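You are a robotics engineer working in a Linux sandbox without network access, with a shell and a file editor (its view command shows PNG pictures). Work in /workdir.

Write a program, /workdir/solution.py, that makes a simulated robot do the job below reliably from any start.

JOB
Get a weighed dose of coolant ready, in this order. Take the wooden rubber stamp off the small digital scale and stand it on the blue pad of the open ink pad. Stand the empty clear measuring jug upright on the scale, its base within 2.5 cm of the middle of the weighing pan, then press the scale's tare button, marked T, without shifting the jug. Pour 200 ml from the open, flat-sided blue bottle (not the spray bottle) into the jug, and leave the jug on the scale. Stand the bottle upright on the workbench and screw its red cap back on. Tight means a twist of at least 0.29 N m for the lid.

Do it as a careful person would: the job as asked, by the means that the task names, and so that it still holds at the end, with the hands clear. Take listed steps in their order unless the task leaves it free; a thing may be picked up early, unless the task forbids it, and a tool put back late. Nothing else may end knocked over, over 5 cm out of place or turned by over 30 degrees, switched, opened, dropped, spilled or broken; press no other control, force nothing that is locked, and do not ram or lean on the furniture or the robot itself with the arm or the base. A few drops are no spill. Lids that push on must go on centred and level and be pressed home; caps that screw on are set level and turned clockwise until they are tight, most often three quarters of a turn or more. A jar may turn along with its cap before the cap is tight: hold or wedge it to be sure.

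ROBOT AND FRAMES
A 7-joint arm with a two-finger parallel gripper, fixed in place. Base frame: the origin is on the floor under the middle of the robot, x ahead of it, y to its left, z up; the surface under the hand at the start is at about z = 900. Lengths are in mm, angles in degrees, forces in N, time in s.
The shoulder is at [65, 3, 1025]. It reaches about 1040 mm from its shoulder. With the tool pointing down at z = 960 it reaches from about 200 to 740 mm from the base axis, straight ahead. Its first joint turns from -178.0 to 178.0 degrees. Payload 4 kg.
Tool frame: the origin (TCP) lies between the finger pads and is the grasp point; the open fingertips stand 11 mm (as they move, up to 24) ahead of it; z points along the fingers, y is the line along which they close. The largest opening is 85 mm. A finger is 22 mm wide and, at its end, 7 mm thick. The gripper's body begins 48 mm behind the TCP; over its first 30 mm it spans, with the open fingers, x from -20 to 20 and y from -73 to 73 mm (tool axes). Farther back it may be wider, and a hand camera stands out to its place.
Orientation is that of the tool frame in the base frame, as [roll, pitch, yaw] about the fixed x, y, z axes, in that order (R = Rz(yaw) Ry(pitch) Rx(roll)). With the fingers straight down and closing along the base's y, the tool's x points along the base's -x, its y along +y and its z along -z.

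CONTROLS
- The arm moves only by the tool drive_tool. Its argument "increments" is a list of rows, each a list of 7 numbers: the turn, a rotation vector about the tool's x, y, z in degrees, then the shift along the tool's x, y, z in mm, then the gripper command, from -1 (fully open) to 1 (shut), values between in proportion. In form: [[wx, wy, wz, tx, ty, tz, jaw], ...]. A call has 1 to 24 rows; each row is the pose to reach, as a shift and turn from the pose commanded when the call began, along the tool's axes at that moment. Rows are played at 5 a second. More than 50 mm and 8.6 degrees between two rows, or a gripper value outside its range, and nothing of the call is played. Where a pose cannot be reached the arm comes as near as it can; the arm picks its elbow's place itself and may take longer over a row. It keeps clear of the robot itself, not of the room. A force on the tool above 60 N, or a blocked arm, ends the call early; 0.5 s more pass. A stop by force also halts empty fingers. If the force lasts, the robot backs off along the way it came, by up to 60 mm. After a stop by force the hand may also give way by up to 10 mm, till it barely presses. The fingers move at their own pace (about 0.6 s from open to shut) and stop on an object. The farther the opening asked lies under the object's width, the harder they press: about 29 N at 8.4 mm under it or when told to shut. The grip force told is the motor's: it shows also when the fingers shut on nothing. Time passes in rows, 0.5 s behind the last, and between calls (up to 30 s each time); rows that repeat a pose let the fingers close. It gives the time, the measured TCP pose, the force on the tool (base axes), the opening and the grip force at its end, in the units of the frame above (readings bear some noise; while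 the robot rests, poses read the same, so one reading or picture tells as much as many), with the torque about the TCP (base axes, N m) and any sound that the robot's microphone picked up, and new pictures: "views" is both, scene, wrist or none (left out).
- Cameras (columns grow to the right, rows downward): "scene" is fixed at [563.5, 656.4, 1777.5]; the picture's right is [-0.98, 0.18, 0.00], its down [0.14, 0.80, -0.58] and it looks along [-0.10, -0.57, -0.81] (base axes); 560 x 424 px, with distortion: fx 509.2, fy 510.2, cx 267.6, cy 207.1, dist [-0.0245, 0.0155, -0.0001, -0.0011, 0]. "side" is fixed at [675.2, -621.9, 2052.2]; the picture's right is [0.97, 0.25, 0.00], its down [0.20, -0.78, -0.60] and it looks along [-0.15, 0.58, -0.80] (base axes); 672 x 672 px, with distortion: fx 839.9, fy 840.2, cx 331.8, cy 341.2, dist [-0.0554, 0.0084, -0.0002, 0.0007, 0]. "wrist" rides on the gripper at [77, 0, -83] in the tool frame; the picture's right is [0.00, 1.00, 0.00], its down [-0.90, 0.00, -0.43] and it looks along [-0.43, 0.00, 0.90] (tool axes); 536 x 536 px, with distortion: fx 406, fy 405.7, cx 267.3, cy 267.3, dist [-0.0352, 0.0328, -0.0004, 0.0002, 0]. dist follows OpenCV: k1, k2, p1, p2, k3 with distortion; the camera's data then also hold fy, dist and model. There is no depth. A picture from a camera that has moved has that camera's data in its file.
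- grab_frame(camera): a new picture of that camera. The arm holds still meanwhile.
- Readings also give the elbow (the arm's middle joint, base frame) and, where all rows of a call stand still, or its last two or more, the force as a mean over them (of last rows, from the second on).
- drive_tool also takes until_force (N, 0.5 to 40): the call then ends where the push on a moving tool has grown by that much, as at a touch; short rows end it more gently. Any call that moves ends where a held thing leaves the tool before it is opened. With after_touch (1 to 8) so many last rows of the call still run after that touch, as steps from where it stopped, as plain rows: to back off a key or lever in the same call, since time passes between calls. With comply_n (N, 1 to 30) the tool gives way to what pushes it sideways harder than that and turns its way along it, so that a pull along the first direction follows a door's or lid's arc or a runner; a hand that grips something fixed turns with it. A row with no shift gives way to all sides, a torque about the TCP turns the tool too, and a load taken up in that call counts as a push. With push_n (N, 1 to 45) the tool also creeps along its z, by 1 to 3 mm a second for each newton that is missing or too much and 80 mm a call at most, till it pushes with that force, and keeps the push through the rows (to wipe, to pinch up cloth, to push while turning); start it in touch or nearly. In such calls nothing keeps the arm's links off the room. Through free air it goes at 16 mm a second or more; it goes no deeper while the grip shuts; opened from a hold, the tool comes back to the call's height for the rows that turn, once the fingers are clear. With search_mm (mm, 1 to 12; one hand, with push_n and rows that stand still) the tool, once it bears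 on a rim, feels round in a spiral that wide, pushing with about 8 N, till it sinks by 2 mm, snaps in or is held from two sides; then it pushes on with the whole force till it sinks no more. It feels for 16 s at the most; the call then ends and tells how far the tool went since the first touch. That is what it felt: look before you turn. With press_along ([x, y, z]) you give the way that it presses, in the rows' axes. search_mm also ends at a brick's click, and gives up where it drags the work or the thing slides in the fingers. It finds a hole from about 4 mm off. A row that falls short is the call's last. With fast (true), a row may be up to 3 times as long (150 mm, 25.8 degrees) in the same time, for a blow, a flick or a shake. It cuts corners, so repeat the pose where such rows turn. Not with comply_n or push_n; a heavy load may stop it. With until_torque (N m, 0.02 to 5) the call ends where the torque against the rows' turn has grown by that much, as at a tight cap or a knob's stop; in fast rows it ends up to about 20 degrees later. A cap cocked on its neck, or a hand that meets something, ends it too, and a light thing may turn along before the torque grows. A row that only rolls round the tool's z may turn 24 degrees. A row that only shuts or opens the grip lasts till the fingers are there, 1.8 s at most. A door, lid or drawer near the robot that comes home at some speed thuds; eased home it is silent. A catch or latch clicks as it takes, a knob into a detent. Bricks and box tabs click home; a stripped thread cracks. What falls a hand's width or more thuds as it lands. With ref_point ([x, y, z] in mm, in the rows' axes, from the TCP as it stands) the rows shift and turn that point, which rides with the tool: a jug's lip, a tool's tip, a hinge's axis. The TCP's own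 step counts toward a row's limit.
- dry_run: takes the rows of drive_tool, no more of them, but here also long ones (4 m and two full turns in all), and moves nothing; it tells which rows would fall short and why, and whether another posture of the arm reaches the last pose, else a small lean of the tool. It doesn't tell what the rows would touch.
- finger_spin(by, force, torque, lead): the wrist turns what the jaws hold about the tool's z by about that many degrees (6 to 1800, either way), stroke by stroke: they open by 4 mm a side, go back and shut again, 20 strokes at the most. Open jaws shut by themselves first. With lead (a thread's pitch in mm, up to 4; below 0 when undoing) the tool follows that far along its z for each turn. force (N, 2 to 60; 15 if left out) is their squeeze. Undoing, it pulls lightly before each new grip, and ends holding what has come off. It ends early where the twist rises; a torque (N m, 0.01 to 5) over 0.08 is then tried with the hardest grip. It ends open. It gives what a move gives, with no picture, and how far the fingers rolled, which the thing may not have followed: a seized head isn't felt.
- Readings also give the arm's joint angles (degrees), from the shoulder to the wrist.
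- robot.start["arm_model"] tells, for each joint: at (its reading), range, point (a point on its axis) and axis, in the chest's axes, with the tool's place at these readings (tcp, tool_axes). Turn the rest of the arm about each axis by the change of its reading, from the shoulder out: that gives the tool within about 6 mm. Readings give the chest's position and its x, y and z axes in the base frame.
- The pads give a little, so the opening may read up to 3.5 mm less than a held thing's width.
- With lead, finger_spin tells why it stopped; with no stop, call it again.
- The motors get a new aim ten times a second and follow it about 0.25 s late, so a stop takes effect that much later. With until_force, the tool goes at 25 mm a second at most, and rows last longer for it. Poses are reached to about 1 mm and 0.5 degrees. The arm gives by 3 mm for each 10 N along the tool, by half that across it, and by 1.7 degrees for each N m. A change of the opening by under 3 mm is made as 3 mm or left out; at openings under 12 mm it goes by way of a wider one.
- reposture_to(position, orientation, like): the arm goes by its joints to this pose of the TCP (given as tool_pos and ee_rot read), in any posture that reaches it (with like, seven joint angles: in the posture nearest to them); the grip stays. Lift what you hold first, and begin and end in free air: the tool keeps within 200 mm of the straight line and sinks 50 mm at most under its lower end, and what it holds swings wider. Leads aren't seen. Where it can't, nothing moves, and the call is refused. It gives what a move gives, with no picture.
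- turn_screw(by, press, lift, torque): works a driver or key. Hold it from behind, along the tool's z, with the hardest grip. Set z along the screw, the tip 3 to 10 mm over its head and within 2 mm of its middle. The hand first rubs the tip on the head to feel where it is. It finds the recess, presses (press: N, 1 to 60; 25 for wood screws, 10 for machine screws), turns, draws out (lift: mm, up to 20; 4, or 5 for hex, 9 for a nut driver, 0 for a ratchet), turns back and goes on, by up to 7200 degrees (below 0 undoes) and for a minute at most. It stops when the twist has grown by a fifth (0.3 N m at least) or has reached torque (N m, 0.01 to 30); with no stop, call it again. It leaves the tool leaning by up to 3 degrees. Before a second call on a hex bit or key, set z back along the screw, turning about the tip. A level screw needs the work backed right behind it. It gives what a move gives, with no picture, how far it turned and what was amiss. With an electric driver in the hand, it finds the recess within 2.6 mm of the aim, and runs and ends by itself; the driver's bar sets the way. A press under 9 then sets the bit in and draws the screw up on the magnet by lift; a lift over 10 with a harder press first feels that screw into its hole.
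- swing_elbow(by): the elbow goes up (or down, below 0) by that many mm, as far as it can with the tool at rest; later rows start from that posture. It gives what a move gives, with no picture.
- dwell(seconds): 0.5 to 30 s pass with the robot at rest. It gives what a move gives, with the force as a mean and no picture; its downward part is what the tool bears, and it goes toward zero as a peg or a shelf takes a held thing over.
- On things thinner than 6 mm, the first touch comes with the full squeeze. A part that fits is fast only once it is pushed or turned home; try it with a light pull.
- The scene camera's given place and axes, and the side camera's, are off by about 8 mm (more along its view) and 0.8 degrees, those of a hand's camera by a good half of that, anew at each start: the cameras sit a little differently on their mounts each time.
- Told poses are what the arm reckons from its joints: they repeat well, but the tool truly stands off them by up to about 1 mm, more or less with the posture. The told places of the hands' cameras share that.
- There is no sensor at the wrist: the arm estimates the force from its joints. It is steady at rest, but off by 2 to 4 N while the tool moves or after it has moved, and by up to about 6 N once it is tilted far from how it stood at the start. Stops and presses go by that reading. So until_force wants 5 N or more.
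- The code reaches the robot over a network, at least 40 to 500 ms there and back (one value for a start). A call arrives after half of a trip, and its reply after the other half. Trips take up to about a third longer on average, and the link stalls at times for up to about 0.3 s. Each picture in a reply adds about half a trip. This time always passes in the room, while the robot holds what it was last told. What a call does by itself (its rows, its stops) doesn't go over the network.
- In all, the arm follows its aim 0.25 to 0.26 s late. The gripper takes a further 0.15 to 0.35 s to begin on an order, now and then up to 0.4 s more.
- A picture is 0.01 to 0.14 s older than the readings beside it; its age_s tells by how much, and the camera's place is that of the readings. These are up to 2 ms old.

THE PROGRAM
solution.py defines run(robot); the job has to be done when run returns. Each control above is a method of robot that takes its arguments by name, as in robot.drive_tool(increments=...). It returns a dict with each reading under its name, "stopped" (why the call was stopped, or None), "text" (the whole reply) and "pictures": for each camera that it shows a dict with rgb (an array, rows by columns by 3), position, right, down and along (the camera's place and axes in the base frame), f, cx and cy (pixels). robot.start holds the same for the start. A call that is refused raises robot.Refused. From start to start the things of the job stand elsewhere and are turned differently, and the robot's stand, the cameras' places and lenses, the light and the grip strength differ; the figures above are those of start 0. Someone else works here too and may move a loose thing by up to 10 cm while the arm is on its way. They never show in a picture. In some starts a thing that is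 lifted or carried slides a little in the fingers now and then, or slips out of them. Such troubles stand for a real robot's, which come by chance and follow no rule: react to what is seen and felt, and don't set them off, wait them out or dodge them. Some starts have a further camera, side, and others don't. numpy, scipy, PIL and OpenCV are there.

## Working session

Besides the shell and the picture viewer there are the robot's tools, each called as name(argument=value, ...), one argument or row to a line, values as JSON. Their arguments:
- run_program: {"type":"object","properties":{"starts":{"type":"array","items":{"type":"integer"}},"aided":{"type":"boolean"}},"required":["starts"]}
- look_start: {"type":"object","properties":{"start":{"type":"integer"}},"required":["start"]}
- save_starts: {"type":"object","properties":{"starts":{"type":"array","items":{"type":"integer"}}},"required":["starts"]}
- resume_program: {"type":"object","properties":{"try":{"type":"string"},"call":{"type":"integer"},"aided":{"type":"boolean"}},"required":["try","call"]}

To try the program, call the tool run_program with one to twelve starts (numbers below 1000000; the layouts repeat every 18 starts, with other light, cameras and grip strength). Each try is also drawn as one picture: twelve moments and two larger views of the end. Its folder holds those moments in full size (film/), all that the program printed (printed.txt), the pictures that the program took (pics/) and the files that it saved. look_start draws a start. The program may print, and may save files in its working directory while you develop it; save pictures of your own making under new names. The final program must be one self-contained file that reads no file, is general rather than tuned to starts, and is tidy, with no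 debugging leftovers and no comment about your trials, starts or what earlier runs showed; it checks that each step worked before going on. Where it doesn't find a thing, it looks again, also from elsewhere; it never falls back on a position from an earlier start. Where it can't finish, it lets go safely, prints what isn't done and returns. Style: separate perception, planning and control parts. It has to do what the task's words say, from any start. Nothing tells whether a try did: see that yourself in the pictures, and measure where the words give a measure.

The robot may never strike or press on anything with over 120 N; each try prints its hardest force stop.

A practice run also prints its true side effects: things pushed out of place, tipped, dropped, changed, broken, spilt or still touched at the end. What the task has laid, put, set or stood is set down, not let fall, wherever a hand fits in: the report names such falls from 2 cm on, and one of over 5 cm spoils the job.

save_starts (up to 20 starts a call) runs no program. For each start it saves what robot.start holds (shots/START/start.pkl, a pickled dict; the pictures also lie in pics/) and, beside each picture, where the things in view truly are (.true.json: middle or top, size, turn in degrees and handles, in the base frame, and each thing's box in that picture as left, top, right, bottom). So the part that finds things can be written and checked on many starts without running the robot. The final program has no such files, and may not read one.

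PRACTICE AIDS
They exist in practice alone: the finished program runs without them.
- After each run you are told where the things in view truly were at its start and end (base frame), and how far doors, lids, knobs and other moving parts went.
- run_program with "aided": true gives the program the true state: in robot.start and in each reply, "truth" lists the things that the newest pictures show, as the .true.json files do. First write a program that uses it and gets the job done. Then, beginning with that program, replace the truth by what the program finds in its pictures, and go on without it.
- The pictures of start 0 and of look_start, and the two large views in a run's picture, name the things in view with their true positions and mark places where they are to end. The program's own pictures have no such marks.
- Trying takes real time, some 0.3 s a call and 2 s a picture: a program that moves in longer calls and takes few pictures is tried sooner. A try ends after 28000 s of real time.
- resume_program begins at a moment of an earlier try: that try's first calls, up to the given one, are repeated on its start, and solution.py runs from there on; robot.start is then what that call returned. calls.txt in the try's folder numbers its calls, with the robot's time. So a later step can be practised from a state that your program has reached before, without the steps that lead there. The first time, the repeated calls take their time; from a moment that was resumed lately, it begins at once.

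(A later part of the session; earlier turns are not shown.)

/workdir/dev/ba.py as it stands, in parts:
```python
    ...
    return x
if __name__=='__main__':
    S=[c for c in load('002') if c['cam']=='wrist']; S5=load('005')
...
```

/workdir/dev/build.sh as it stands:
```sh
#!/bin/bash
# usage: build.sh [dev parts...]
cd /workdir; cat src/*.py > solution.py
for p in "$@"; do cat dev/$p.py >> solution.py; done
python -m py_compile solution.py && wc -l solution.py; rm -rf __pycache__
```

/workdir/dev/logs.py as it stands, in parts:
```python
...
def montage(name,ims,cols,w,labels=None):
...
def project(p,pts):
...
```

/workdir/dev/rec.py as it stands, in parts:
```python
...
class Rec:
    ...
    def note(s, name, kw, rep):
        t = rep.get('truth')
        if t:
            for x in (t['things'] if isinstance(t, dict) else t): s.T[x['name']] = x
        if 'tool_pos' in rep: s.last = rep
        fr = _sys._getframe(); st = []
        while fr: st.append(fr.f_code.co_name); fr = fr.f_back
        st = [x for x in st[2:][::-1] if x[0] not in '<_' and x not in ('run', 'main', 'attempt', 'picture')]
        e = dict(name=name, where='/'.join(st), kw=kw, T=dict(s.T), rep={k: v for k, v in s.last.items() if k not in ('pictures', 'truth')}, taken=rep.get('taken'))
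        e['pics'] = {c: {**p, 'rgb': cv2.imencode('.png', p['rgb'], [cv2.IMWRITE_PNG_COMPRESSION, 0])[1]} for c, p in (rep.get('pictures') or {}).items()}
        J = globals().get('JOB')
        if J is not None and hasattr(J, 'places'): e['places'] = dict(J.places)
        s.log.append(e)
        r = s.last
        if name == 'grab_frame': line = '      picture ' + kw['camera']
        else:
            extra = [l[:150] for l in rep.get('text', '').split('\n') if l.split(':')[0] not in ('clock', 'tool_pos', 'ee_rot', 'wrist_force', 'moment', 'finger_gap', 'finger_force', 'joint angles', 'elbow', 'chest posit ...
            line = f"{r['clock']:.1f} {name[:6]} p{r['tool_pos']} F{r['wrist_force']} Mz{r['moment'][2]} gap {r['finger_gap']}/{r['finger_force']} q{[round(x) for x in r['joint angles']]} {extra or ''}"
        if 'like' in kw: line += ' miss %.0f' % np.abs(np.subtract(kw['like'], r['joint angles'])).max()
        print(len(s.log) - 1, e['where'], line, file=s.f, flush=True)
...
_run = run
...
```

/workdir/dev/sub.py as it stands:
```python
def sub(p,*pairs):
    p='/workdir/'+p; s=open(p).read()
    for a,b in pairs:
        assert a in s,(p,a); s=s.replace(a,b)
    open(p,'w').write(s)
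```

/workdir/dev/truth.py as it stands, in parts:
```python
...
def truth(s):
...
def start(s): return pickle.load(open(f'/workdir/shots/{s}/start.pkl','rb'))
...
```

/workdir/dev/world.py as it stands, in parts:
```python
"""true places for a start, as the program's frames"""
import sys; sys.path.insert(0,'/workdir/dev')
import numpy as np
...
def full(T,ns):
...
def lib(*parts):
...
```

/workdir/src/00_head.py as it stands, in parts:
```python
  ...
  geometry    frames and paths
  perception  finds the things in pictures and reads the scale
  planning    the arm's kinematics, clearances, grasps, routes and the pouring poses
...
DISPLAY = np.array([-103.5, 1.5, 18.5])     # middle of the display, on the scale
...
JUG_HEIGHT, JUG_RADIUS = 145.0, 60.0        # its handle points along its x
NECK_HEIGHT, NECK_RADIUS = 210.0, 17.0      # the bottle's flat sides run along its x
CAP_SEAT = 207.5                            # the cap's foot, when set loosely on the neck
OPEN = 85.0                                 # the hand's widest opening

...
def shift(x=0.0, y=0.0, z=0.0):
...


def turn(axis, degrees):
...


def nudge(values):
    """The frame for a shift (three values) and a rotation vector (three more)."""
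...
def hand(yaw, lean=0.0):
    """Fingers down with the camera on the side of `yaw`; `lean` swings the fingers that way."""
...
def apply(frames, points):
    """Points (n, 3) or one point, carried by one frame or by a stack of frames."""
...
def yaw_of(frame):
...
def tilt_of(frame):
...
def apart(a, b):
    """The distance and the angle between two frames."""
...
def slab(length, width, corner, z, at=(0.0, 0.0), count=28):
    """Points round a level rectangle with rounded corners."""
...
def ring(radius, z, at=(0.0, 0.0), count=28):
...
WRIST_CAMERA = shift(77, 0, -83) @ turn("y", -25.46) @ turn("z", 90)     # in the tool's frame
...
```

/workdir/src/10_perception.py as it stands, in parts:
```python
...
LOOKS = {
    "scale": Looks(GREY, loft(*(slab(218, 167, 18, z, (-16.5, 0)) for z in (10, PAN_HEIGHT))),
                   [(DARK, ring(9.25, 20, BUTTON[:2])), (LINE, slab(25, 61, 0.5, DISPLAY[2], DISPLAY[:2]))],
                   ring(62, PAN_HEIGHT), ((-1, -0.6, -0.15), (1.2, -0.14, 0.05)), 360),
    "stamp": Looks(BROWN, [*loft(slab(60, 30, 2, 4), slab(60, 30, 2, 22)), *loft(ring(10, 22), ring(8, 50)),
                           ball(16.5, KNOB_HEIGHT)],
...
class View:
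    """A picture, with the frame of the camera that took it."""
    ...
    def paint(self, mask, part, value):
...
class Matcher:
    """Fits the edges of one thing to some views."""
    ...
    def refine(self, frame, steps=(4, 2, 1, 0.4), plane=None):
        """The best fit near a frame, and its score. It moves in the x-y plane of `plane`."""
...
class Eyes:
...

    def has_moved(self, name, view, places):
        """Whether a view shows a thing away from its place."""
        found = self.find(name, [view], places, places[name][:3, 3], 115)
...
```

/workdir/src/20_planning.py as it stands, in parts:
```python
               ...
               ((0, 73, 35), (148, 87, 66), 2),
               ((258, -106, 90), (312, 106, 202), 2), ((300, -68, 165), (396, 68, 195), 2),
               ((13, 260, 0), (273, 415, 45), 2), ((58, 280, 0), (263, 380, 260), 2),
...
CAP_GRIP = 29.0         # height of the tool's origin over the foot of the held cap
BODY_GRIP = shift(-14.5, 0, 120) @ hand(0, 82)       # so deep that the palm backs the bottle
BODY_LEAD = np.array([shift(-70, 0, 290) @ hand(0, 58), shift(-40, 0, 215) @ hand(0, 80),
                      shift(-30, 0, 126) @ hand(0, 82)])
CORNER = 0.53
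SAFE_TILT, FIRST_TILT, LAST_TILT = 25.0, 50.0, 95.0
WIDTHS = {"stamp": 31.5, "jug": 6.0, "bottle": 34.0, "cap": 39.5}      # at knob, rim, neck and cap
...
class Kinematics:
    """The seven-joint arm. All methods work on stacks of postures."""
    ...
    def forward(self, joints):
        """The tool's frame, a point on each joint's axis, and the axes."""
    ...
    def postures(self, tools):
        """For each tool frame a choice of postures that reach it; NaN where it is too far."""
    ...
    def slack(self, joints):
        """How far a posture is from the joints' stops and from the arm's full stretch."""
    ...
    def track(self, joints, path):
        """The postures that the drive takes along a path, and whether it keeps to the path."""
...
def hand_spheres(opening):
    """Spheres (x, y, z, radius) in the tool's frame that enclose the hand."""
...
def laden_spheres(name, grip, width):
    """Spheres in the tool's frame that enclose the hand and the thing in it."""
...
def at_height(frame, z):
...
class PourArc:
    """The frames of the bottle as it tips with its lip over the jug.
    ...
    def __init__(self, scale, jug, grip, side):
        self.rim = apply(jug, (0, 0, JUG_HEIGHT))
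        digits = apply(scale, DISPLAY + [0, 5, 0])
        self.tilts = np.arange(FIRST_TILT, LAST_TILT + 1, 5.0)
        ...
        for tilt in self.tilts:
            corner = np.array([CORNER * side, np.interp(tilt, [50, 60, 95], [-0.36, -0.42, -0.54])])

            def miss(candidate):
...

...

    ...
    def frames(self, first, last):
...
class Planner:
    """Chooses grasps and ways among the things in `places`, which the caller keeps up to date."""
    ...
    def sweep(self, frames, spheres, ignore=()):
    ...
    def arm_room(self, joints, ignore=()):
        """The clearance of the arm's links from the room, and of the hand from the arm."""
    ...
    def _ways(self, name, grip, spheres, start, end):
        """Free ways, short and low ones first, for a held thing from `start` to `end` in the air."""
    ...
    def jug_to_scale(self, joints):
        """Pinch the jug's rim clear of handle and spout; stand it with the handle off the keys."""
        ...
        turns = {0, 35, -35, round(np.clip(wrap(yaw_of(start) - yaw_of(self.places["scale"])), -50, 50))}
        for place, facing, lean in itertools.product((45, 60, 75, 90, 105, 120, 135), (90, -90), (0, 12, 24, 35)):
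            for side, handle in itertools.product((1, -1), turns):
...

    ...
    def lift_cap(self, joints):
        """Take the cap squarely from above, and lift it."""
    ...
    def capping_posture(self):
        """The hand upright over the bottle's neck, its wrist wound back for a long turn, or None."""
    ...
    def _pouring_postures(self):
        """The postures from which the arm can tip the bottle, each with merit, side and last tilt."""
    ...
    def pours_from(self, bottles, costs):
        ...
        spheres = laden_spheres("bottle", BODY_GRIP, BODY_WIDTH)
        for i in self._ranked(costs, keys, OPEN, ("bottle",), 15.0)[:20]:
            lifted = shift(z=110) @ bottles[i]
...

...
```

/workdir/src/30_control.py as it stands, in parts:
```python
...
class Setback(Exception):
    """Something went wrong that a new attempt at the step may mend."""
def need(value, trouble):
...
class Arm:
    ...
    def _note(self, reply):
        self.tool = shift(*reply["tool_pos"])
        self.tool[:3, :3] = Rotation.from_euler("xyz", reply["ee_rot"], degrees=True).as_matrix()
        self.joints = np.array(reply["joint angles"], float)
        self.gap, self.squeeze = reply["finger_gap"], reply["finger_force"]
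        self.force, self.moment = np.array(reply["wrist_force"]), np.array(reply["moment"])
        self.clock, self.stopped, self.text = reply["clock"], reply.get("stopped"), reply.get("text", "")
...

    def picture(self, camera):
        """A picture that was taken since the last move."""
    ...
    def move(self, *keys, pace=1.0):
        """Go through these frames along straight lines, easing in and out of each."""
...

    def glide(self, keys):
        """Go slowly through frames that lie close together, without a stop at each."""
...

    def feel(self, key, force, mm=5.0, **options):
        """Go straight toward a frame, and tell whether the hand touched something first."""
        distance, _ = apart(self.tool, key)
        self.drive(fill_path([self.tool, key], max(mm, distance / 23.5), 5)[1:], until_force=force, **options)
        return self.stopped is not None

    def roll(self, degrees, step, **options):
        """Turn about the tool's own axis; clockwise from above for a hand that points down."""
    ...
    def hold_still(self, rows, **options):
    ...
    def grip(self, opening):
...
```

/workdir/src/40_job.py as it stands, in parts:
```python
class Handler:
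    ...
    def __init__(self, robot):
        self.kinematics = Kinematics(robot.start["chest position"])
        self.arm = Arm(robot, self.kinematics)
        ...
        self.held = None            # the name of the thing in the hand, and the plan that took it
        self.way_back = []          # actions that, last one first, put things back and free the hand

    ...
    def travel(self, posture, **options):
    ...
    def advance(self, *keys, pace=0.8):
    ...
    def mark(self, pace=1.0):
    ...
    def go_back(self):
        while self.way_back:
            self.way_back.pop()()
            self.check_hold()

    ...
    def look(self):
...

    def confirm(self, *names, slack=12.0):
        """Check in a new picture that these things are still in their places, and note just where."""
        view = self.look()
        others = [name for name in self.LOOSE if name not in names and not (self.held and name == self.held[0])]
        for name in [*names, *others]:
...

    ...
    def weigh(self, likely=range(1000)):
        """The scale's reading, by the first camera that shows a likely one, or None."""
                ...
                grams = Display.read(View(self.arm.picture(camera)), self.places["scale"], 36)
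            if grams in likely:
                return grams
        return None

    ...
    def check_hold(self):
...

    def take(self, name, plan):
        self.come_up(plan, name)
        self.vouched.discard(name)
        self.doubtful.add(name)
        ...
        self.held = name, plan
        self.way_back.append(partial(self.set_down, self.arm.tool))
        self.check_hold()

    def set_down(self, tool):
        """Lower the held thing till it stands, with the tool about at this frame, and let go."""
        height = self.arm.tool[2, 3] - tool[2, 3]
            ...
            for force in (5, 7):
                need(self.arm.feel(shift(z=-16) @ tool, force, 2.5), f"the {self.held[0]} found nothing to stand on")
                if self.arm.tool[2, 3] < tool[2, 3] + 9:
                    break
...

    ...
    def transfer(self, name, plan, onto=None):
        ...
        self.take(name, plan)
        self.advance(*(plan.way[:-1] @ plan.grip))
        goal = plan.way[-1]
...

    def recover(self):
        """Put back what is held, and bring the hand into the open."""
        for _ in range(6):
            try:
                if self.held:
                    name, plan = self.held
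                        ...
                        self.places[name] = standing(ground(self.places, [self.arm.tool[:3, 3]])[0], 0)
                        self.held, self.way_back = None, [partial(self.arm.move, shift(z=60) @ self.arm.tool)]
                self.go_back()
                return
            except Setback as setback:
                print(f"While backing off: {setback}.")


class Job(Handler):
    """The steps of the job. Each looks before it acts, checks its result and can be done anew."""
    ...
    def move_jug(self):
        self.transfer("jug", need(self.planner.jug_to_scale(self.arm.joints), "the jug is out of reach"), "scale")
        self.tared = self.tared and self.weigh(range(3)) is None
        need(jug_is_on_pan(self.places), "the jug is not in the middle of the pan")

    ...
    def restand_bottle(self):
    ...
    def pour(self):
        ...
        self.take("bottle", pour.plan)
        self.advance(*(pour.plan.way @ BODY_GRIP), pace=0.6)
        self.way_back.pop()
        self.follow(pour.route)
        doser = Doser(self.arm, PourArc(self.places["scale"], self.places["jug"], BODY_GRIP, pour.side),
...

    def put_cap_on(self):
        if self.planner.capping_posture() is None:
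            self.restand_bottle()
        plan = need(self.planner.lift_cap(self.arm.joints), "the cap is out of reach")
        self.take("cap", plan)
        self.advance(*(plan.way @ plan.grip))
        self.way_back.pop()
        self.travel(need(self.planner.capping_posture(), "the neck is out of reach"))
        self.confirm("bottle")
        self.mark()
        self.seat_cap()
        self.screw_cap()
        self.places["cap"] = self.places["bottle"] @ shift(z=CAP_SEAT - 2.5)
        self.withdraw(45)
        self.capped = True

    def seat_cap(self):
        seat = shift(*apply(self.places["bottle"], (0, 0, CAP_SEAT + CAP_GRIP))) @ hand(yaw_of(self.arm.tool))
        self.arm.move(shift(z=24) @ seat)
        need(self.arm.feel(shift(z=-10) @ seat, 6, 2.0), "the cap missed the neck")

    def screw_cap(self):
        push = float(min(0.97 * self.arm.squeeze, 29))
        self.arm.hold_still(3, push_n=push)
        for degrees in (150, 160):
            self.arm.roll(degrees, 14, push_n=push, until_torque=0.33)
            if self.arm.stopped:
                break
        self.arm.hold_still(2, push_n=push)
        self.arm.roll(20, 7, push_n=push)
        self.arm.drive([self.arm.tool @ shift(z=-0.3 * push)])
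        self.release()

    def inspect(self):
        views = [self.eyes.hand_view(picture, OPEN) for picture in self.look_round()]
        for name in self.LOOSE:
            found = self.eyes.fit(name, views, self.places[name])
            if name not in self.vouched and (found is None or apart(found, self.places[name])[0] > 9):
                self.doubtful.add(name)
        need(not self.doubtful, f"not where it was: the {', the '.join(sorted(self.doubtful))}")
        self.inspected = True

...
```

```bash
cd /workdir && python - <<'E'
import sys; sys.path.insert(0,'dev')
from sub import sub
s=open('src/40_job.py').read()
a=s.index("    def put_cap_on(self):"); b=s.index("    def inspect(self):")
s=s[:a]+'''    def put_cap_on(self):
        if self.planner.capping_posture() is None:
            self.restand_bottle()
        if "cap" in self.places:
            self.take("cap", need(self.planner.lift_cap(self.arm.joints), "the cap is out of reach"))
        self.travel(need(self.planner.capping_posture(), "the neck is out of reach"))
        self.confirm("bottle")
        above = self.arm.tool
        if self.held:
            self.seat_cap()
        self.way_back = [partial(self.arm.rise_to, above[2, 3]), partial(self.arm.grip, OPEN)]
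        self.screw_cap()
        self.go_back()
        self.confirm("bottle")
        need(self.eyes.fit("cap", [self.look()], self.places["bottle"] @ shift(z=CAP_HOME)), "the cap is not on")
        self.capped = True

    def seat_cap(self):
        """Set the held cap on the neck, allowing for how it sits in the fingers."""
        cap = self.eyes.held_cap(self.arm.picture("wrist"), self.arm.gap, self.held[1].grip)
        seat = shift(*apply(self.places["bottle"], (0, 0, CAP_SEAT)) - cap[:3, 3]) @ self.arm.tool
        self.advance(shift(z=24) @ seat)
        self.mark()
        need(self.arm.feel(shift(z=-10) @ seat, 6, 2.0), "the cap missed the neck")
        if self.arm.tool[2, 3] > seat[2, 3] + 6:
            self.arm.hold_still(4, push_n=14, search_mm=6)
        need(self.arm.tool[2, 3] < seat[2, 3] + 6, "the cap does not go onto the neck")
        self.held = None
        del self.places["cap"]

    def screw_cap(self):
        """Turn the cap till it is tight. The push holds the bottle on the bench meanwhile."""
        neck = apply(self.places["bottle"], (0, 0, CAP_SEAT + CAP_GRIP - 2))
        tight = False
        for _ in range(8):
            room = self.arm.joints[6] - self.kinematics.LOW[6]
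            if room < 30 or self.arm.gap > WIDTHS["cap"] + 4 or norm((self.arm.tool[:3, 3] - neck)[:2]) > 3.5:
                self.regrip_cap(neck)
                room = self.arm.joints[6] - self.kinematics.LOW[6]
            push = float(min(0.97 * self.arm.squeeze, 29))
            self.arm.hold_still(3, push_n=push)
            if tight:
                self.arm.roll(22, 7.5, push_n=push)
                self.arm.hold_still(3, push_n=2)
                return
            self.arm.roll(room - 4, 14, push_n=push, until_torque=TIGHT + 0.04)
            tight = self.arm.stopped and "torque" in self.arm.text
        raise Setback("the cap does not get tight")

    def regrip_cap(self, neck):
        """Take the cap on the neck anew, in line with it and with the wrist wound back."""
        if self.arm.gap < WIDTHS["cap"] + 4:
            self.arm.hold_still(3, push_n=2)
        self.arm.grip(60)
        self.arm.roll(self.arm.joints[6] - 160, 20)
        self.arm.move(shift(*neck) @ hand(yaw_of(self.arm.tool)), pace=0.4)
        self.arm.grip(0)
        need(abs(self.arm.gap - WIDTHS["cap"]) < 3, "the fingers do not hold the cap")

'''+s[b:]
open('src/40_job.py','w').write(s)
sub('src/00_head.py',("CAP_SEAT = 207.5                            # the cap's foot, when set loosely on the neck\n","CAP_SEAT, CAP_HOME = 207.5, 205.0           # the cap's foot: set loosely on the neck, and screwed on\nTIGHT = 0.29                                # the twist of a tight cap, in N m\n"))
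sub('src/30_control.py',('''    def glide(self''','''    def rise_to(self, z):
        self.move(at_height(self.tool, z))

    def glide(self'''))
sub('src/40_job.py',
('''        self.way_back.append(partial(self.set_down, self.arm.tool))
        self.check_hold()
''','''        self.way_back.append(partial(self.set_down, self.arm.tool))
        self.check_hold()
        self.arm.move(shift(*self.arm.tool[:2, 3] - (plan.way[0] @ plan.grip)[:2, 3]) @ plan.way[0] @ plan.grip, pace=0.6)
        self.check_hold()
'''),
('''    def take(self, name, plan):
''','''    def take(self, name, plan):
        """Grasp a thing and lift it to the first frame of its way."""
'''),
('''                need(self.arm.feel(shift(z=-16) @ tool, force, 2.5), f"the {self.held[0]} found nothing to stand on")
''','''                self.arm.feel(shift(z=-14) @ tool, force, 2.5)
'''),
("self.advance(*(plan.way[:-1] @ plan.grip))","self.advance(*(plan.way[1:-1] @ plan.grip))"),
('''        self.advance(*(pour.plan.way @ BODY_GRIP), pace=0.6)
        self.way_back.pop()
''',''),
("        for _ in range(6):\n            try:\n                if self.held:","        while self.way_back:\n            try:\n                if self.held:"),
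("                self.go_back()\n                return\n","                self.go_back()\n"),
("[partial(self.arm.move, shift(z=60) @ self.arm.tool)]","[partial(self.arm.rise_to, self.arm.tool[2, 3] + 60)]"),
("self.tared = self.tared and self.weigh(range(3)) is None","self.tared = self.tared and self.grams > 2"),
("            if grams in likely:\n","            if grams in likely:\n                self.grams = grams\n"),
("        self.way_back = []          #","        self.grams = 0              # the scale's last reading\n        self.way_back = []          #"),
("others = [name for name in self.LOOSE if name not in names and not (self.held and name == self.held[0])]","others = [name for name in self.standing_loose() if name not in names]"),
("        for name in self.LOOSE:\n            found = self.eyes.fit(name, views","        for name in self.standing_loose():\n            found = self.eyes.fit(name, views"),
("    def confirm(self",'''    def standing_loose(self):
        return [name for name in self.LOOSE if name in self.places and not (self.held and name == self.held[0])]

    def confirm(self'''),
)
sub('src/10_perception.py',('''    def has_moved(self''','''    def held_cap(self, picture, gap, grip):
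        """The frame of the cap in the fingers, which may have slid from this grip."""
        view = self.hand_view(picture, gap)
        guess = view.told @ inv(WRIST_CAMERA) @ inv(grip)
        frame, score = Matcher(LOOKS["cap"], [view]).refine(guess, (3, 2, 1, 0.5, 0.25), guess @ turn("x", 90))
        return frame if score > 0.3 else guess

    def has_moved(self'''))
E
cat > dev/fake.py <<'E'
"""kinematic stand-in for the robot, to catch errors before a real try"""
import sys; sys.path.insert(0,'/workdir/dev')
from world import *; from truth import *
import os,time
ns=lib(); globals().update({k:v for k,v in ns.items() if k not in('start','truth')})
class Fake:
    class Refused(Exception): pass
    def __init__(s,n,P=None):
        st=start(n); s.K=Kinematics(st['chest position']); s.q=np.array(st['joint angles']); s.P=P or full(truth(n),ns); s.gap=85; s.held=None; s.t=0; s.start=s.rep(); s.start['pictures']={'wrist':0,'scene':0}; s.worst=(999,); s.g_=0; s.maxtilt=0
    def tool(s): return s.K.forward(s.q)[0]
    def rep(s,stopped=None):
        T=s.tool()
        if s.held: s.P[s.held]=T@s.g
        return {'tool_pos':T[:3,3],'ee_rot':Rotation.from_matrix(T[:3,:3]).as_euler('xyz',degrees=True),'joint angles':s.q,'finger_gap':s.gap,'finger_force':29,'wrist_force':[0,0,0],'moment':[0,0,0.4],'clock':s.t,'stopped':stopped,'text':stopped or '','chest position':[0,0,1024.8]}
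    def check(s,trace,what):
        pl=Planner(s.K,s.P); T=s.K.forward(trace)[0]
        if what=='repose':
            sp=laden_spheres(s.held,inv(s.g),s.gap) if s.held else hand_spheres(s.gap)
            a,b=pl.sweep(T,sp,(s.held,)),pl.arm_room(trace,(s.held,)); s.worst=min(s.worst,(round(a.min()),'hand',int(a.argmin()),round(s.t)),(round(b.min()),'arm',int(b.argmin()),round(s.t)))
    def grab_frame(s,camera): return {'pictures':{camera:0}}
    def dwell(s,seconds): s.t+=seconds; return s.rep()
    def reposture_to(s,position,orientation,like):
        if os.environ.get('V'): print('   ',round(s.t),np.round(like),np.round(position))
        s.check(np.linspace(s.q,like,30),'repose'); s.t+=np.abs(s.q-like).max()/20+1; s.q=np.array(like); return s.rep()
    def drive_tool(s,increments,**kw):
        R=np.array(increments); assert 1<=len(R)<=24
        T=s.tool(); path=np.array([T@nudge([*r[3:6],*r[:3]]) for r in R]); stop=None
        for a,b,r in zip([T,*path],path,R):
            d,an=apart(a,b); assert d<=50 and an<=(8.6 if np.abs(r[[0,1,3,4,5]]).max()>0 else 24),(d,an)
        if 'until_force' in kw and R[0,6]==1: path=path[:-5]; stop='touch'
        if 'until_torque' in kw: stop='torque'; path=path[:20]
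        tr,k=s.K.track(s.q[None],np.concatenate([path,path[-1:]])); s.q=np.clip(tr[0,-1],s.K.LOW,s.K.HIGH); dt=.2*len(R)+.7; s.t+=dt
        if s.K.slack(tr).min()<0: print('   slack',s.K.slack(tr).min().round(1),tr[0,s.K.slack(tr).argmin()].round(),round(s.t))
        want=(1-R[-1,6])*42.5
        if s.held=='bottle':
            s.rep(); s.maxtilt=max(s.maxtilt,tilt_of(s.P['bottle']))
            for _ in range(20): s.g_+=dt/20*(2*max(tilt_of(s.P['bottle'])-68-s.g_/18,0))**2
        if want==0 and s.gap>0 and not s.held:
            s.gap=0; T=s.tool()
            for n in('stamp','jug','bottle','cap'):
                if Planner(s.K,{n:s.P[n]}).room(apply(T,[[0,0,12.]]),0)<6: s.held=n; s.g=inv(T)@s.P[n]; s.gap=57 if n=='bottle' and T[2,3]<1050 else WIDTHS[n]
        elif want>0:
            if s.held and s.held!='cap':
                f=s.P[s.held]; s.P[s.held]=at_height(f,min((900,914,918),key=lambda z:abs(z-2-f[2,3])))
            s.held=None; s.gap=want
        return s.rep(stop)
class V:
    def covers(s,f): return False
class B:
    def bare(s,p,r,known):
        x,y,_=(apply(inv(F.P['folder']),p)+[-138,490,0]).T; return (x-r>-147)&(y-r>-170)
class FakeEyes:
    bench=B()
    def hand_view(s,*a): return V()
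    def take_in(s,p): s.first_places=dict(F.P)
    def find_all(s,g): return dict(F.P)
    def calibrate(s,v): return True
    def fit(s,name,v,guess):
        f=F.P[name]; return f@turn('z',180) if name in('stamp','bottle') and apart(f,guess)[1]>90 else f
    def find(s,name,*a): return F.P[name]
    def held_cap(s,*a): return F.P['cap']
class FakeDisplay:
    def read(*a): return round(F.g_)
ns['Eyes']=FakeEyes; ns['Display']=FakeDisplay
def go(n,P=None):
    global F
    F=Fake(n,P); t=time.time(); notes=[]
    rs=Job.restand_bottle; po=Planner.pour
    def a(self): notes.append('restand'); rs(self)
    def b(self):
        p=po(self)
        if p: notes.append((p.side,int(p.last_tilt)))
        return p
    Job.restand_bottle=a; Planner.pour=b
    try: ns['run'](F)
    finally: Job.restand_bottle=rs; Planner.pour=po
    print('==',n,'time',round(F.t),'worst',F.worst,notes,'cpu',round(time.time()-t),flush=True)
if __name__=='__main__':
    for n in [int(a) for a in sys.argv[1:]] or range(18): go(n)
E
(python dev/fake.py 0 1 2 3 4 5 6 7 8 > tmp/f1.txt 2>&1 & python dev/fake.py 9 10 11 12 13 14 15 16 17 > tmp/f2.txt 2>&1; wait); cat tmp/f1.txt tmp/f2.txt | cut -c1-200 | head -90
```

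```text
The scale shows 196 g.
== 0 time 284 worst (23, 'hand', 0, 203) ['restand', (1, 95)] cpu 1
The scale shows 196 g.
== 1 time 292 worst (23, 'hand', 0, 210) ['restand', (1, 95)] cpu 1
The scale shows 196 g.
== 2 time 259 worst (23, 'hand', 0, 178) [(1, 95)] cpu 1
The scale shows 196 g.
== 3 time 304 worst (23, 'hand', 0, 211) ['restand', (-1, 95)] cpu 4
The scale shows 196 g.
== 4 time 304 worst (23, 'hand', 0, 205) ['restand', (1, 92)] cpu 3
The scale shows 196 g.
== 5 time 292 worst (23, 'hand', 0, 194) [(1, 89)] cpu 2
The scale shows 196 g.
== 6 time 314 worst (23, 'hand', 0, 210) ['restand', (1, 92)] cpu 2
The scale shows 196 g.
== 7 time 290 worst (20, 'hand', 28, 234) ['restand', (-1, 95)] cpu 3
The scale shows 196 g.
== 8 time 285 worst (23, 'hand', 0, 182) [(1, 92)] cpu 1
Setback: there is no room to take the bottle.
Setback: there is no room to take the bottle.
Setback: there is no room to take the bottle.
Setback: there is no room to take the bottle.
Setback: there is no room to take the bottle.
Setback: there is no room to take the bottle.
Not done: pour the dose and stand the bottle on the bench.
Not done: screw the cap on.
Not done: check the result.
== 9 time 104 worst (31, 'hand', 0, 89) ['restand', 'restand', 'restand', 'restand', 'restand', 'restand'] cpu 3
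Setback: there is no room to take the bottle.
Setback: there is no room to take the bottle.
Setback: there is no room to take the bottle.
Setback: there is no room to take the bottle.
Setback: there is no room to take the bottle.
Setback: there is no room to take the bottle.
Not done: pour the dose and stand the bottle on the bench.
Not done: screw the cap on.
Not done: check the result.
== 10 time 112 worst (31, 'hand', 0, 97) ['restand', 'restand', 'restand', 'restand', 'restand', 'restand'] cpu 4
The scale shows 196 g.
== 11 time 312 worst (22, 'hand', 1, 210) ['restand', (1, 92)] cpu 3
The scale shows 196 g.
== 12 time 288 worst (23, 'arm', 0, 221) ['restand', (1, 95)] cpu 1
The scale shows 196 g.
== 13 time 322 worst (23, 'hand', 0, 226) ['restand', (-1, 95)] cpu 5
The scale shows 196 g.
== 14 time 308 worst (23, 'hand', 0, 211) ['restand', (1, 92)] cpu 2
The scale shows 196 g.
== 15 time 309 worst (23, 'hand', 0, 208) ['restand', (1, 92)] cpu 3
Setback: the jug is out of reach.
Setback: the jug is out of reach.
Setback: the jug is out of reach.
Setback: the jug is out of reach.
Setback: the jug is out of reach.
Setback: the jug is out of reach.
Not done: stand the jug on the scale.
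Not done: tare the scale.
Not done: pour the dose and stand the bottle on the bench.
Not done: screw the cap on.
Not done: check the result.
== 16 time 67 worst (60, 'arm', 29, 44) [] cpu 0
The scale shows 196 g.
== 17 time 308 worst (13, 'hand', 29, 40) ['restand', (1, 92)] cpu 3
```

```bash
cd /workdir && python dev/truth.py | head -18 | cut -c1-175; cat > tmp/t13.py <<'E'
import sys; sys.path.insert(0,'/workdir/dev')
from fake import *; import fake
np.set_printoptions(precision=0,suppress=True,linewidth=200)
for n in (9,10):
    F=fake.F=Fake(n); P=F.P; P['stamp']=P['pad']@shift(z=14); P['jug']=P['scale']@shift(z=18); pl=Planner(F.K,P)
    print(n,'pouring',[(x[2],x[3]) for x in pl._pouring_postures()][::4])
    for side in(1,-1):
        arc=PourArc(P['scale'],P['jug'],BODY_GRIP,side); print(side,(arc.swings-[yaw_of(P['scale']),0]).T)
        T=arc.frames(25,95)@BODY_GRIP; print(F.K.slack(F.K.postures(T)).max(-1), pl.sweep(T,hand_spheres(57),('bottle',)))
F=fake.F=Fake(16); P=F.P; P['stamp']=P['pad']@shift(z=14); pl=Planner(F.K,P)
r=pl._ranked
def rk(*a,**k):
    x=r(*a,**k); print('ranked',len(x)); return x
pl._ranked=rk
c=pl.carry
def cc(*a):
    x=c(*a); print('carry',x is not None,len(list(pl._ways(a[0],a[1],laden_spheres(*a[:3]),a[3],a[4]))),end='; '); return x
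pl.carry=cc
print(pl.jug_to_scale(F.q))
E
python tmp/t13.py
```

```text
0 a 0 base (-464, 70) pan r 469 bottle ((-32, 244), 97, 465) jug ((288, 386), 0, 815) ink ((272, 97), 1, 736) lid ((-84, 340), 0, 466) tcp (-90, 113) 1256
1 a 0 base (-414, 20) pan r 414 bottle ((-107, 243), 94, 379) jug ((215, 162), 0, 644) ink ((419, -15), 6, 833) lid None tcp (-44, -49) 1256
2 a -45 base (-414, 120) pan r 431 bottle ((-66, 178), 110, 352) jug ((264, 409), 0, 737) ink ((247, 134), 37, 662) lid None tcp (-72, -35) 1256
3 a 0 base (-414, -180) pan r 451 bottle ((1, 181), 37, 550) jug ((218, 179), 0, 726) ink ((345, -16), 5, 776) lid ((-84, 340), 0, 615) tcp (-270, 167) 1255
4 a 45 base (-464, 470) pan r 660 bottle ((87, 245), 107, 594) jug ((322, 285), 0, 806) ink ((305, 54), -225, 874) lid ((-83, 339), 0, 402) tcp (-6, 507) 1255
5 a 0 base (-364, 520) pan r 634 bottle ((-16, 184), 25, 483) jug ((315, 263), 0, 726) ink ((405, 82), -156, 884) lid ((-84, 340), 0, 332) tcp (13, 521) 1256
6 a 45 base (-414, 520) pan r 664 bottle ((-25, 166), 118, 525) jug ((170, 274), 0, 633) ink ((258, -8), 40, 854) lid ((-83, 339), 0, 376) tcp (-38, 512) 1256
7 a 0 base (-314, -80) pan r 324 bottle ((2, 300), 72, 494) jug ((336, 435), 0, 829) ink ((337, 38), 58, 661) lid ((-84, 340), 0, 478) tcp (-32, 283) 1255
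8 a 45 base (-414, 520) pan r 664 bottle ((35, 255), -129, 521) jug ((322, 243), 0, 785) ink ((319, 57), 133, 866) lid ((-83, 339), 0, 376) tcp (19, 430) 1256
9 a 45 base (-414, 120) pan r 431 bottle ((-42, 153), 11, 373) jug ((318, 416), 0, 789) ink ((223, 93), -25, 637) lid ((-84, 340), 0, 396) tcp (-82, 297) 1255
10 a 45 base (-465, 70) pan r 469 bottle ((11, 296), 98, 526) jug ((311, 412), 0, 847) ink ((317, 156), 130, 786) lid None tcp (-189, -183) 1129
11 a 45 base (-464, 470) pan r 660 bottle ((-24, 187), -55, 522) jug ((177, 247), 0, 678) ink ((247, 47), -150, 827) lid ((-83, 339), 0, 402) tcp (-130, 297) 1256
12 a 45 base (-414, 320) pan r 523 bottle ((13, 234), -161, 435) jug ((325, 395), 0, 742) ink ((312, -4), -80, 794) lid ((-84, 340), 0, 330) tcp (-139, 64) 1256
13 a 0 base (-364, -130) pan r 386 bottle ((103, 324), -2, 651) jug ((427, 161), 0, 842) ink ((189, 61), -136, 585) lid ((-84, 340), 0, 547) tcp (-58, 213) 1255
14 a 0 base (-364, 470) pan r 594 bottle ((62, 202), 150, 503) jug ((263, 233), 0, 670) ink ((172, 55), -172, 677) lid ((-84, 340), 0, 308) tcp (-119, 185) 1256
15 a 45 base (-414, 470) pan r 626 bottle ((-45, 246), -23, 431) jug ((151, 308), 0, 587) ink ((259, 123), 120, 756) lid ((-84, 340), 0, 354) tcp (-171, 183) 1256
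16 a -45 base (-414, 120) pan r 431 bottle ((16, 192), 159, 436) jug ((286, 438), 0, 768) ink ((315, -23), 20, 743) lid ((-84, 340), 0, 396) tcp (-40, 88) 1255
17 a 45 base (-414, 470) pan r 626 bottle ((-18, 158), -39, 504) jug ((146, 266), 0, 595) ink ((305, 21), 55, 847) lid None tcp (-306, 110) 1256
9 pouring [(1, np.float64(95.0))]
1 [[-145. -129. -117. -106.  -96.  -88.  -79.  -71.  -62.  -52.]
 [  22.   17.   14.   12.   11.   10.   10.   11.   12.   15.]]
[19. 15. 13. 11. 13. 21. 29. 33. 36. 37. 36. 33. 28.] [74. 67. 59. 52. 51. 56. 61. 67. 72. 76. 79. 81. 86.]
-1 [[138. 122. 110.  99.  89.  80.  72.  63.  55.  45.]
 [-22. -17. -14. -12. -11. -10. -10. -11. -12. -15.]]
[-0. -3. -4. -5. -1. 10. 19. 26. 31. 35. 37. 37. 34.] [74. 67. 59. 52. 51. 56. 61. 67. 72. 76. 79. 81. 86.]
10 pouring []
1 [[-145. -129. -117. -106.  -96.  -88.  -79.  -71.  -62.  -52.]
 [  22.   17.   14.   12.   11.   10.   10.   11.   12.   15.]]
[ 6.  1. -1. -4. -1. 12. 22. 29. 33. 36. 36. 35. 31.] [74. 67. 59. 52. 51. 56. 61. 67. 72. 76. 79. 81. 86.]
-1 [[138. 122. 110.  99.  89.  80.  72.  63.  55.  45.]
 [-22. -17. -14. -12. -11. -10. -10. -11. -12. -15.]]
[ 6.  1. -2. -4. -1. 12. 22. 29. 33. 35. 36. 35. 31.] [74. 67. 59. 52. 51. 56. 61. 67. 72. 76. 79. 81. 86.]
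ranked 0
None
```

```bash
cd /workdir && cat > tmp/t14.py <<'E'
import sys; sys.path.insert(0,'/workdir/dev')
from logs import *; from truth import *
ns=lib(); globals().update({k:v for k,v in ns.items() if k not in('load','start','truth')})
ims=[]; p=start(0)['pictures']['wrist']; S=shift(z=900); J=shift(z=918)
for H in (92,108,120):
    G=shift(-14.5,0,H)@hand(0,82); v=View(p); im=np.zeros((536,536,3),np.float32)
    for e in ([0,0,0],[4.5,0,9],[-4.5,0,9],[4.5,4.5,9],[-4.5,4.5,9],[0,0,-9]):
        v.frame=G@WRIST_CAMERA@shift(*e); m=np.zeros((536,536),np.float32)
        for part in LOOKS['bottle'].body: v.paint(m,part,1)
        im[...,2]+=m*40
    im=np.uint8(im); arc=PourArc(S,J,G,1)
    for t in (50,60,70,80,95):
        v.frame=arc.frame(t)@G@WRIST_CAMERA
        cv2.polylines(im,[np.int32(v.project(apply(S,slab(22,54,.1,18,DISPLAY[:2],4))))],True,(255,255,0))
        cv2.polylines(im,[np.int32(v.project(apply(J,ring(59,145))))],True,(255,int(t*2.5),int(t*2.5)))
    ims.append(im)
montage('m',ims,3,380)
E
python tmp/t14.py
```

```text
(no output)
```

View /workdir/tmp/m.png

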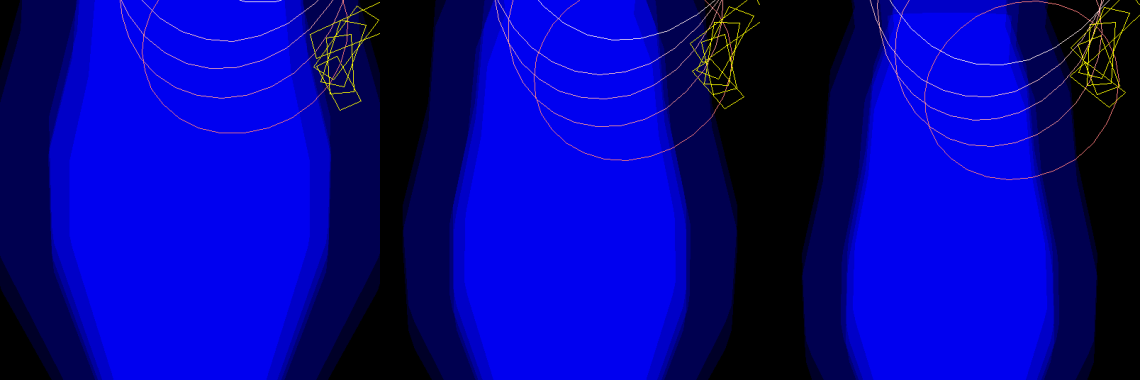

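```bash
cd /workdir && python - <<'E'
import sys; sys.path.insert(0,'dev')
from sub import sub
sub('src/20_planning.py',("[50, 60, 95], [-0.36, -0.42, -0.54]","[50, 70, 95], [-0.18, -0.38, -0.52]"),("CORNER = 0.53","CORNER = 0.55"),
("        self.rim = apply(jug, (0, 0, JUG_HEIGHT))\n","        self.rim = apply(jug, (0, 0, JUG_HEIGHT)) - 8 * scale[:3, 0]\n"))
E
cat >> tmp/t13.py <<'E'
def rk(costs,keys,opening,ignore):
    sl=F.K.slack(F.K.postures(keys)).max(-1); room=pl.sweep(keys,hand_spheres(opening),ignore)
    for i in np.argsort(-np.minimum(sl.min(1),room.min(1)))[:8]: print(sl[i],room[i],round(yaw_of(keys[i,1])-yaw_of(P['scale'])),round(180-tilt_of(keys[i,1])),apply(inv(P['jug']),keys[i,1,:3,3]))
    return []
pl._ranked=rk; pl.jug_to_scale(F.q); print(yaw_of(P['jug'])-yaw_of(P['scale']), inv(P['scale'])@P['folder'])
E
python tmp/t13.py; python tmp/t14.py
```

```text
9 pouring [(1, np.float64(95.0)), (-1, np.float64(95.0)), (-1, np.float64(95.0)), (-1, np.float64(95.0))]
1 [[-109. -102.  -96.  -91.  -87.  -79.  -71.  -63.  -55.  -45.]
 [  19.   17.   16.   15.   14.   14.   15.   16.   17.   20.]]
[41. 39. 38. 37. 37. 40. 42. 43. 43. 42. 39. 35. 29.] [74. 67. 60. 53. 52. 56. 61. 67. 72. 77. 80. 83. 87.]
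-1 [[101.  95.  89.  84.  79.  71.  63.  55.  47.  37.]
 [-19. -17. -16. -15. -14. -14. -15. -16. -17. -20.]]
[25. 24. 24. 24. 25. 30. 34. 37. 39. 41. 42. 40. 36.] [75. 67. 60. 54. 53. 57. 62. 68. 73. 77. 81. 83. 84.]
10 pouring [(1, np.float64(95.0)), (-1, np.float64(95.0)), (-1, np.float64(95.0)), (-1, np.float64(95.0))]
1 [[-109. -102.  -96.  -91.  -87.  -79.  -71.  -63.  -55.  -45.]
 [  19.   17.   16.   15.   14.   14.   15.   16.   17.   20.]]
[33. 31. 30. 29. 30. 34. 38. 40. 41. 42. 41. 38. 33.] [74. 67. 60. 53. 52. 56. 61. 67. 72. 77. 80. 83. 87.]
-1 [[101.  95.  89.  84.  79.  71.  63.  55.  47.  37.]
 [-19. -17. -16. -15. -14. -14. -15. -16. -17. -20.]]
[33. 31. 30. 30. 30. 34. 38. 40. 41. 42. 41. 38. 32.] [75. 67. 60. 54. 53. 57. 62. 68. 73. 77. 81. 83. 84.]
ranked 0
None
[32. 33. 43. 37. 44.] [47.  4. 90. 90. 90.] 42 35 [ 39. -44. 135.]
[32. 33. 41. 48. 34.] [47.  4. 90. 90. 90.] 42 35 [ 39. -44. 135.]
[32. 33. 17. 24.  8.] [47.  4. 90. 90. 90.] 42 35 [ 39. -44. 135.]
[12. 20. 35. 43. 29.] [44.  1. 90. 90. 90.] 43 24 [ 40. -43. 135.]
[12. 20. 52. 46. 46.] [44.  1. 90. 90. 90.] 43 24 [ 40. -43. 135.]
[12. 20. 18. 26. 10.] [44.  1. 90. 90. 90.] 43 24 [ 40. -43. 135.]
[41. 40. 27. 34. 19.] [42. -1. 90. 90. 90.] 27 35 [ 26. -52. 135.]
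[41. 40. 36. 30. 36.] [42. -1. 90. 90. 90.] 27 35 [ 26. -52. 135.]
0.0 [[   1.    0.    0. -138.]
 [   0.    1.    0.  490.]
 [   0.    0.    1.    0.]
 [   0.    0.    0.    1.]]
```

View /workdir/shots/16/pics/000_side.png

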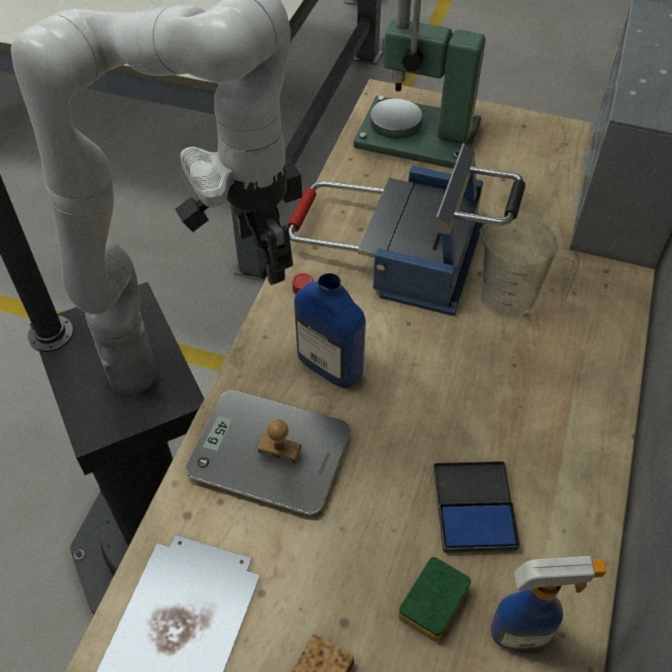

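```bash
cd /workdir && python - <<'E'
import sys; sys.path.insert(0,'dev')
from sub import sub
sub('src/20_planning.py',("((300, -68, 165), (396, 68, 195), 2)","((280, -68, 165), (396, 68, 195), 22)"),("(45, 60, 75, 90, 105, 120, 135), (90, -90)","(35, 45, 60, 75, 90, 105, 120, 135, 145), (90, -90)"))
sub('dev/rec.py',("'attempt', 'picture')","'attempt', 'picture', 'work')"))
E
cat > dev/watch.py <<'E'


# ---------------------------------------------------------------- dev: compare with the truth, log extras
_N=dict(stamp='rubber stamp',jug='measuring jug',bottle='coolant bottle',cap='lid',pad='ink',scale='bench scale pan')
def _true(name):
    t=REC.T.get(_N[name])
    if t is None: return np.full(3,np.nan)
    if 'top' in t: return np.array([*t['top'][:2],900.])
    p=np.array([*t['centre'][:2],t['foot_top_z'][0]])
    return p-14*turn('z',t.get('yaw',0))[:3,0] if name=='jug' else p
def _say(*a): print('   ',round(REC.last['clock']),*a); print('##',*a,file=REC.f)
def _wrap(cls,name):
    def deco(f):
        old=getattr(cls,name)
        def _w(self,*a,**k): return f(self,lambda:old(self,*a,**k),*a)
        setattr(cls,name,_w)
    return deco
@_wrap(Job,'survey')
def _(self,go):
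    go(); _say('survey',{n:round(float(norm(f[:3,3]-_true(n))),1) if n in _N else apply(inv(self.places['scale']),f[:3,3])[:2].round().tolist() for n,f in self.places.items()},'mount',self.eyes.mount[:3,3])
@_wrap(Handler,'confirm')
def _(self,go,*names):
    try: go()
    finally: print('## confirm',{n:round(float(norm(self.places[n][:3,3]-_true(n))),1) for n in {*names,*self.doubtful}},self.doubtful or '',file=REC.f)
@_wrap(Handler,'locate')
def _(self,go,name):
    old=self.places[name]
    try: go()
    finally: _say('locate',name,'moved',round(apart(old,self.places[name])[0]),'error',self.places[name][:3,3]-_true(name),'tilt',REC.T.get(_N[name],{}).get('tilt'))
@_wrap(Doser,'_tip')
def _(self,go,tilt):
    n=len(REC.log)
    try: go()
    finally: _D.append(f"{self.arm.clock%100:.1f}:{self.tilt:.1f}({REC.T.get('coolant bottle',{}).get('tilt','')})={self.grams}"+'*'*(len(REC.log)-n-1))
@_wrap(Doser,'pour')
def _(self,go):
    global _D; _D=[]
    try: return go()
    finally: print('##',*_D,file=REC.f); _say('H',BODY_GRIP[2,3],'squeeze',self.arm.squeeze,'onset',next((d for d in _D if d.rstrip('*')[-2:]!='=0'),None),'last',*_D[-5:],'fallbacks',sum('*' in d for d in _D),'of',len(_D))
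E
cat > dev/extra1.py <<'E'
@_wrap(Job,'tare')
def _(self,go):
    go()
    for c in self.cameras: self.arm.picture(c)
@_wrap(Doser,'swing_to')
def _(self,go,t):
    if self.tilt==SAFE_TILT:
        for c in JOB.cameras: self.arm.picture(c)
    go()
    if t>SAFE_TILT:
        for c in JOB.cameras: self.arm.picture(c)
@_wrap(Handler,'take')
def _(self,go,name,plan):
    try: go()
    finally: self.arm.picture('wrist')
def dev_run(robot):
    global BODY_GRIP
    if round(robot.start['tool_pos'][0]*10)%2: BODY_GRIP=shift(z=-12)@BODY_GRIP; BODY_LEAD[2]=shift(z=-12)@BODY_LEAD[2]
    _run(robot)
E
(python dev/fake.py 0 1 2 3 4 5 6 7 8 > tmp/f1.txt 2>&1 & python dev/fake.py 9 10 11 12 13 14 15 16 17 > tmp/f2.txt 2>&1; wait); cat tmp/f1.txt tmp/f2.txt | grep -v 'scale shows' | uniq | cut -c1-200 | head -60; dev/build.sh rec watch extra1; python -c "
import sys; sys.path.insert(0,'dev')
from truth import *
print([(n,round(start(n)['tool_pos'][0]*10)%2) for n in range(18)])"
```

```text
== 0 time 279 worst (23, 'hand', 0, 198) ['restand', (1, 95)] cpu 1
== 1 time 287 worst (23, 'hand', 0, 206) ['restand', (1, 95)] cpu 1
== 2 time 255 worst (23, 'hand', 0, 174) [(1, 95)] cpu 1
== 3 time 293 worst (23, 'hand', 0, 204) ['restand', (-1, 95)] cpu 2
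== 4 time 300 worst (23, 'hand', 0, 203) ['restand', (1, 92)] cpu 2
== 5 time 290 worst (23, 'hand', 0, 192) [(1, 89)] cpu 2
== 6 time 303 worst (22, 'hand', 4, 203) ['restand', (1, 89)] cpu 2
== 7 time 302 worst (20, 'hand', 29, 244) ['restand', (-1, 95)] cpu 3
== 8 time 278 worst (22, 'hand', 1, 177) [(1, 89)] cpu 1
Setback: there is no room to take the bottle.
Not done: pour the dose and stand the bottle on the bench.
Not done: screw the cap on.
Not done: check the result.
== 9 time 104 worst (31, 'hand', 0, 89) ['restand', 'restand', 'restand', 'restand', 'restand', 'restand'] cpu 3
== 10 time 284 worst (22, 'hand', 29, 163) ['restand', (1, 95)] cpu 4
== 11 time 307 worst (23, 'hand', 0, 206) ['restand', (1, 92)] cpu 2
== 12 time 297 worst (23, 'arm', 0, 229) ['restand', (1, 95)] cpu 2
== 13 time 303 worst (23, 'hand', 0, 214) ['restand', (1, 95)] cpu 3
== 14 time 303 worst (22, 'hand', 29, 162) ['restand', (1, 89)] cpu 3
== 15 time 305 worst (23, 'hand', 0, 205) ['restand', (1, 92)] cpu 2
== 16 time 277 worst (23, 'hand', 0, 198) ['restand', (1, 95)] cpu 1
== 17 time 308 worst (13, 'hand', 29, 40) ['restand', (1, 92)] cpu 2
1843 solution.py
[(0, 0), (1, 0), (2, 1), (3, 1), (4, 0), (5, 1), (6, 0), (7, 0), (8, 0), (9, 1), (10, 0), (11, 1), (12, 0), (13, 0), (14, 1), (15, 1), (16, 1), (17, 1)]
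```

```bash
cd /workdir && cat > tmp/t13.py <<'E'
import sys; sys.path.insert(0,'/workdir/dev')
from fake import *; import fake
np.set_printoptions(precision=0,suppress=True,linewidth=200)
F=fake.F=Fake(9); P=F.P; P['stamp']=P['pad']@shift(z=14); P['jug']=P['scale']@shift(z=18); pl=Planner(F.K,P)
r=pl._ranked
def rk(*a,**k):
    x=r(*a,**k); print('ranked',len(a[0]),len(x),[(apply(inv(P['scale']),a[1][i,-1,:3,3])[:2].round().tolist(),round(yaw_of(a[1][i,-1])-yaw_of(P['scale']))) for i in x[:20]]); return x
pl._ranked=rk
t=pl._traces
def tt(*a):
    x=t(*a); print('traces',len(x[0]),end='; '); return x
pl._traces=tt
ro=pl.route
def rr(*a):
    x=ro(*a); print('route',x is not None,a[0],a[1]); return x
pl.route=rr
print(pl.restand_bottle(lambda s,r:B().bare(s,r,0),F.q))
E
python tmp/t13.py
```

```text
traces 2; traces 11; ranked 744 84 [([-32.0, 183.0], -60), ([-29.0, 184.0], -75), ([-64.0, 184.0], -75), ([-35.0, 181.0], -45), ([-67.0, 183.0], -60), ([-50.0, 201.0], -60), ([-53.0, 198.0], -45), ([-46.0, 202.0], -75), ([-14.0, 201.0], -60), ([-11.0, 202.0], -75), ([-82.0, 202.0], -75), ([-17.0, 198.0], -45), ([-85.0, 201.0], -60), ([7.0, 184.0], -75), ([-32.0, 218.0], -60), ([3.0, 183.0], -60), ([-67.0, 218.0], -60), ([-70.0, 216.0], -45), ([0.0, 181.0], -45), ([-35.0, 216.0], -45)]
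traces 0; traces 0; traces 0; traces 0; traces 0; traces 0; traces 0; traces 0; traces 0; traces 0; traces 0; traces 0; traces 0; traces 0; traces 0; traces 0; traces 0; traces 0; traces 0; traces 0; None
```

```bash
cd /workdir && sed -i 's/("bottle",), 15.0)\[:20\]:/("bottle",), 15.0)[:200]:/' src/20_planning.py && time python tmp/t13.py | cut -c600-2500
```

```text
real	0m0.986s
user	0m1.104s
sys	0m0.072s
```

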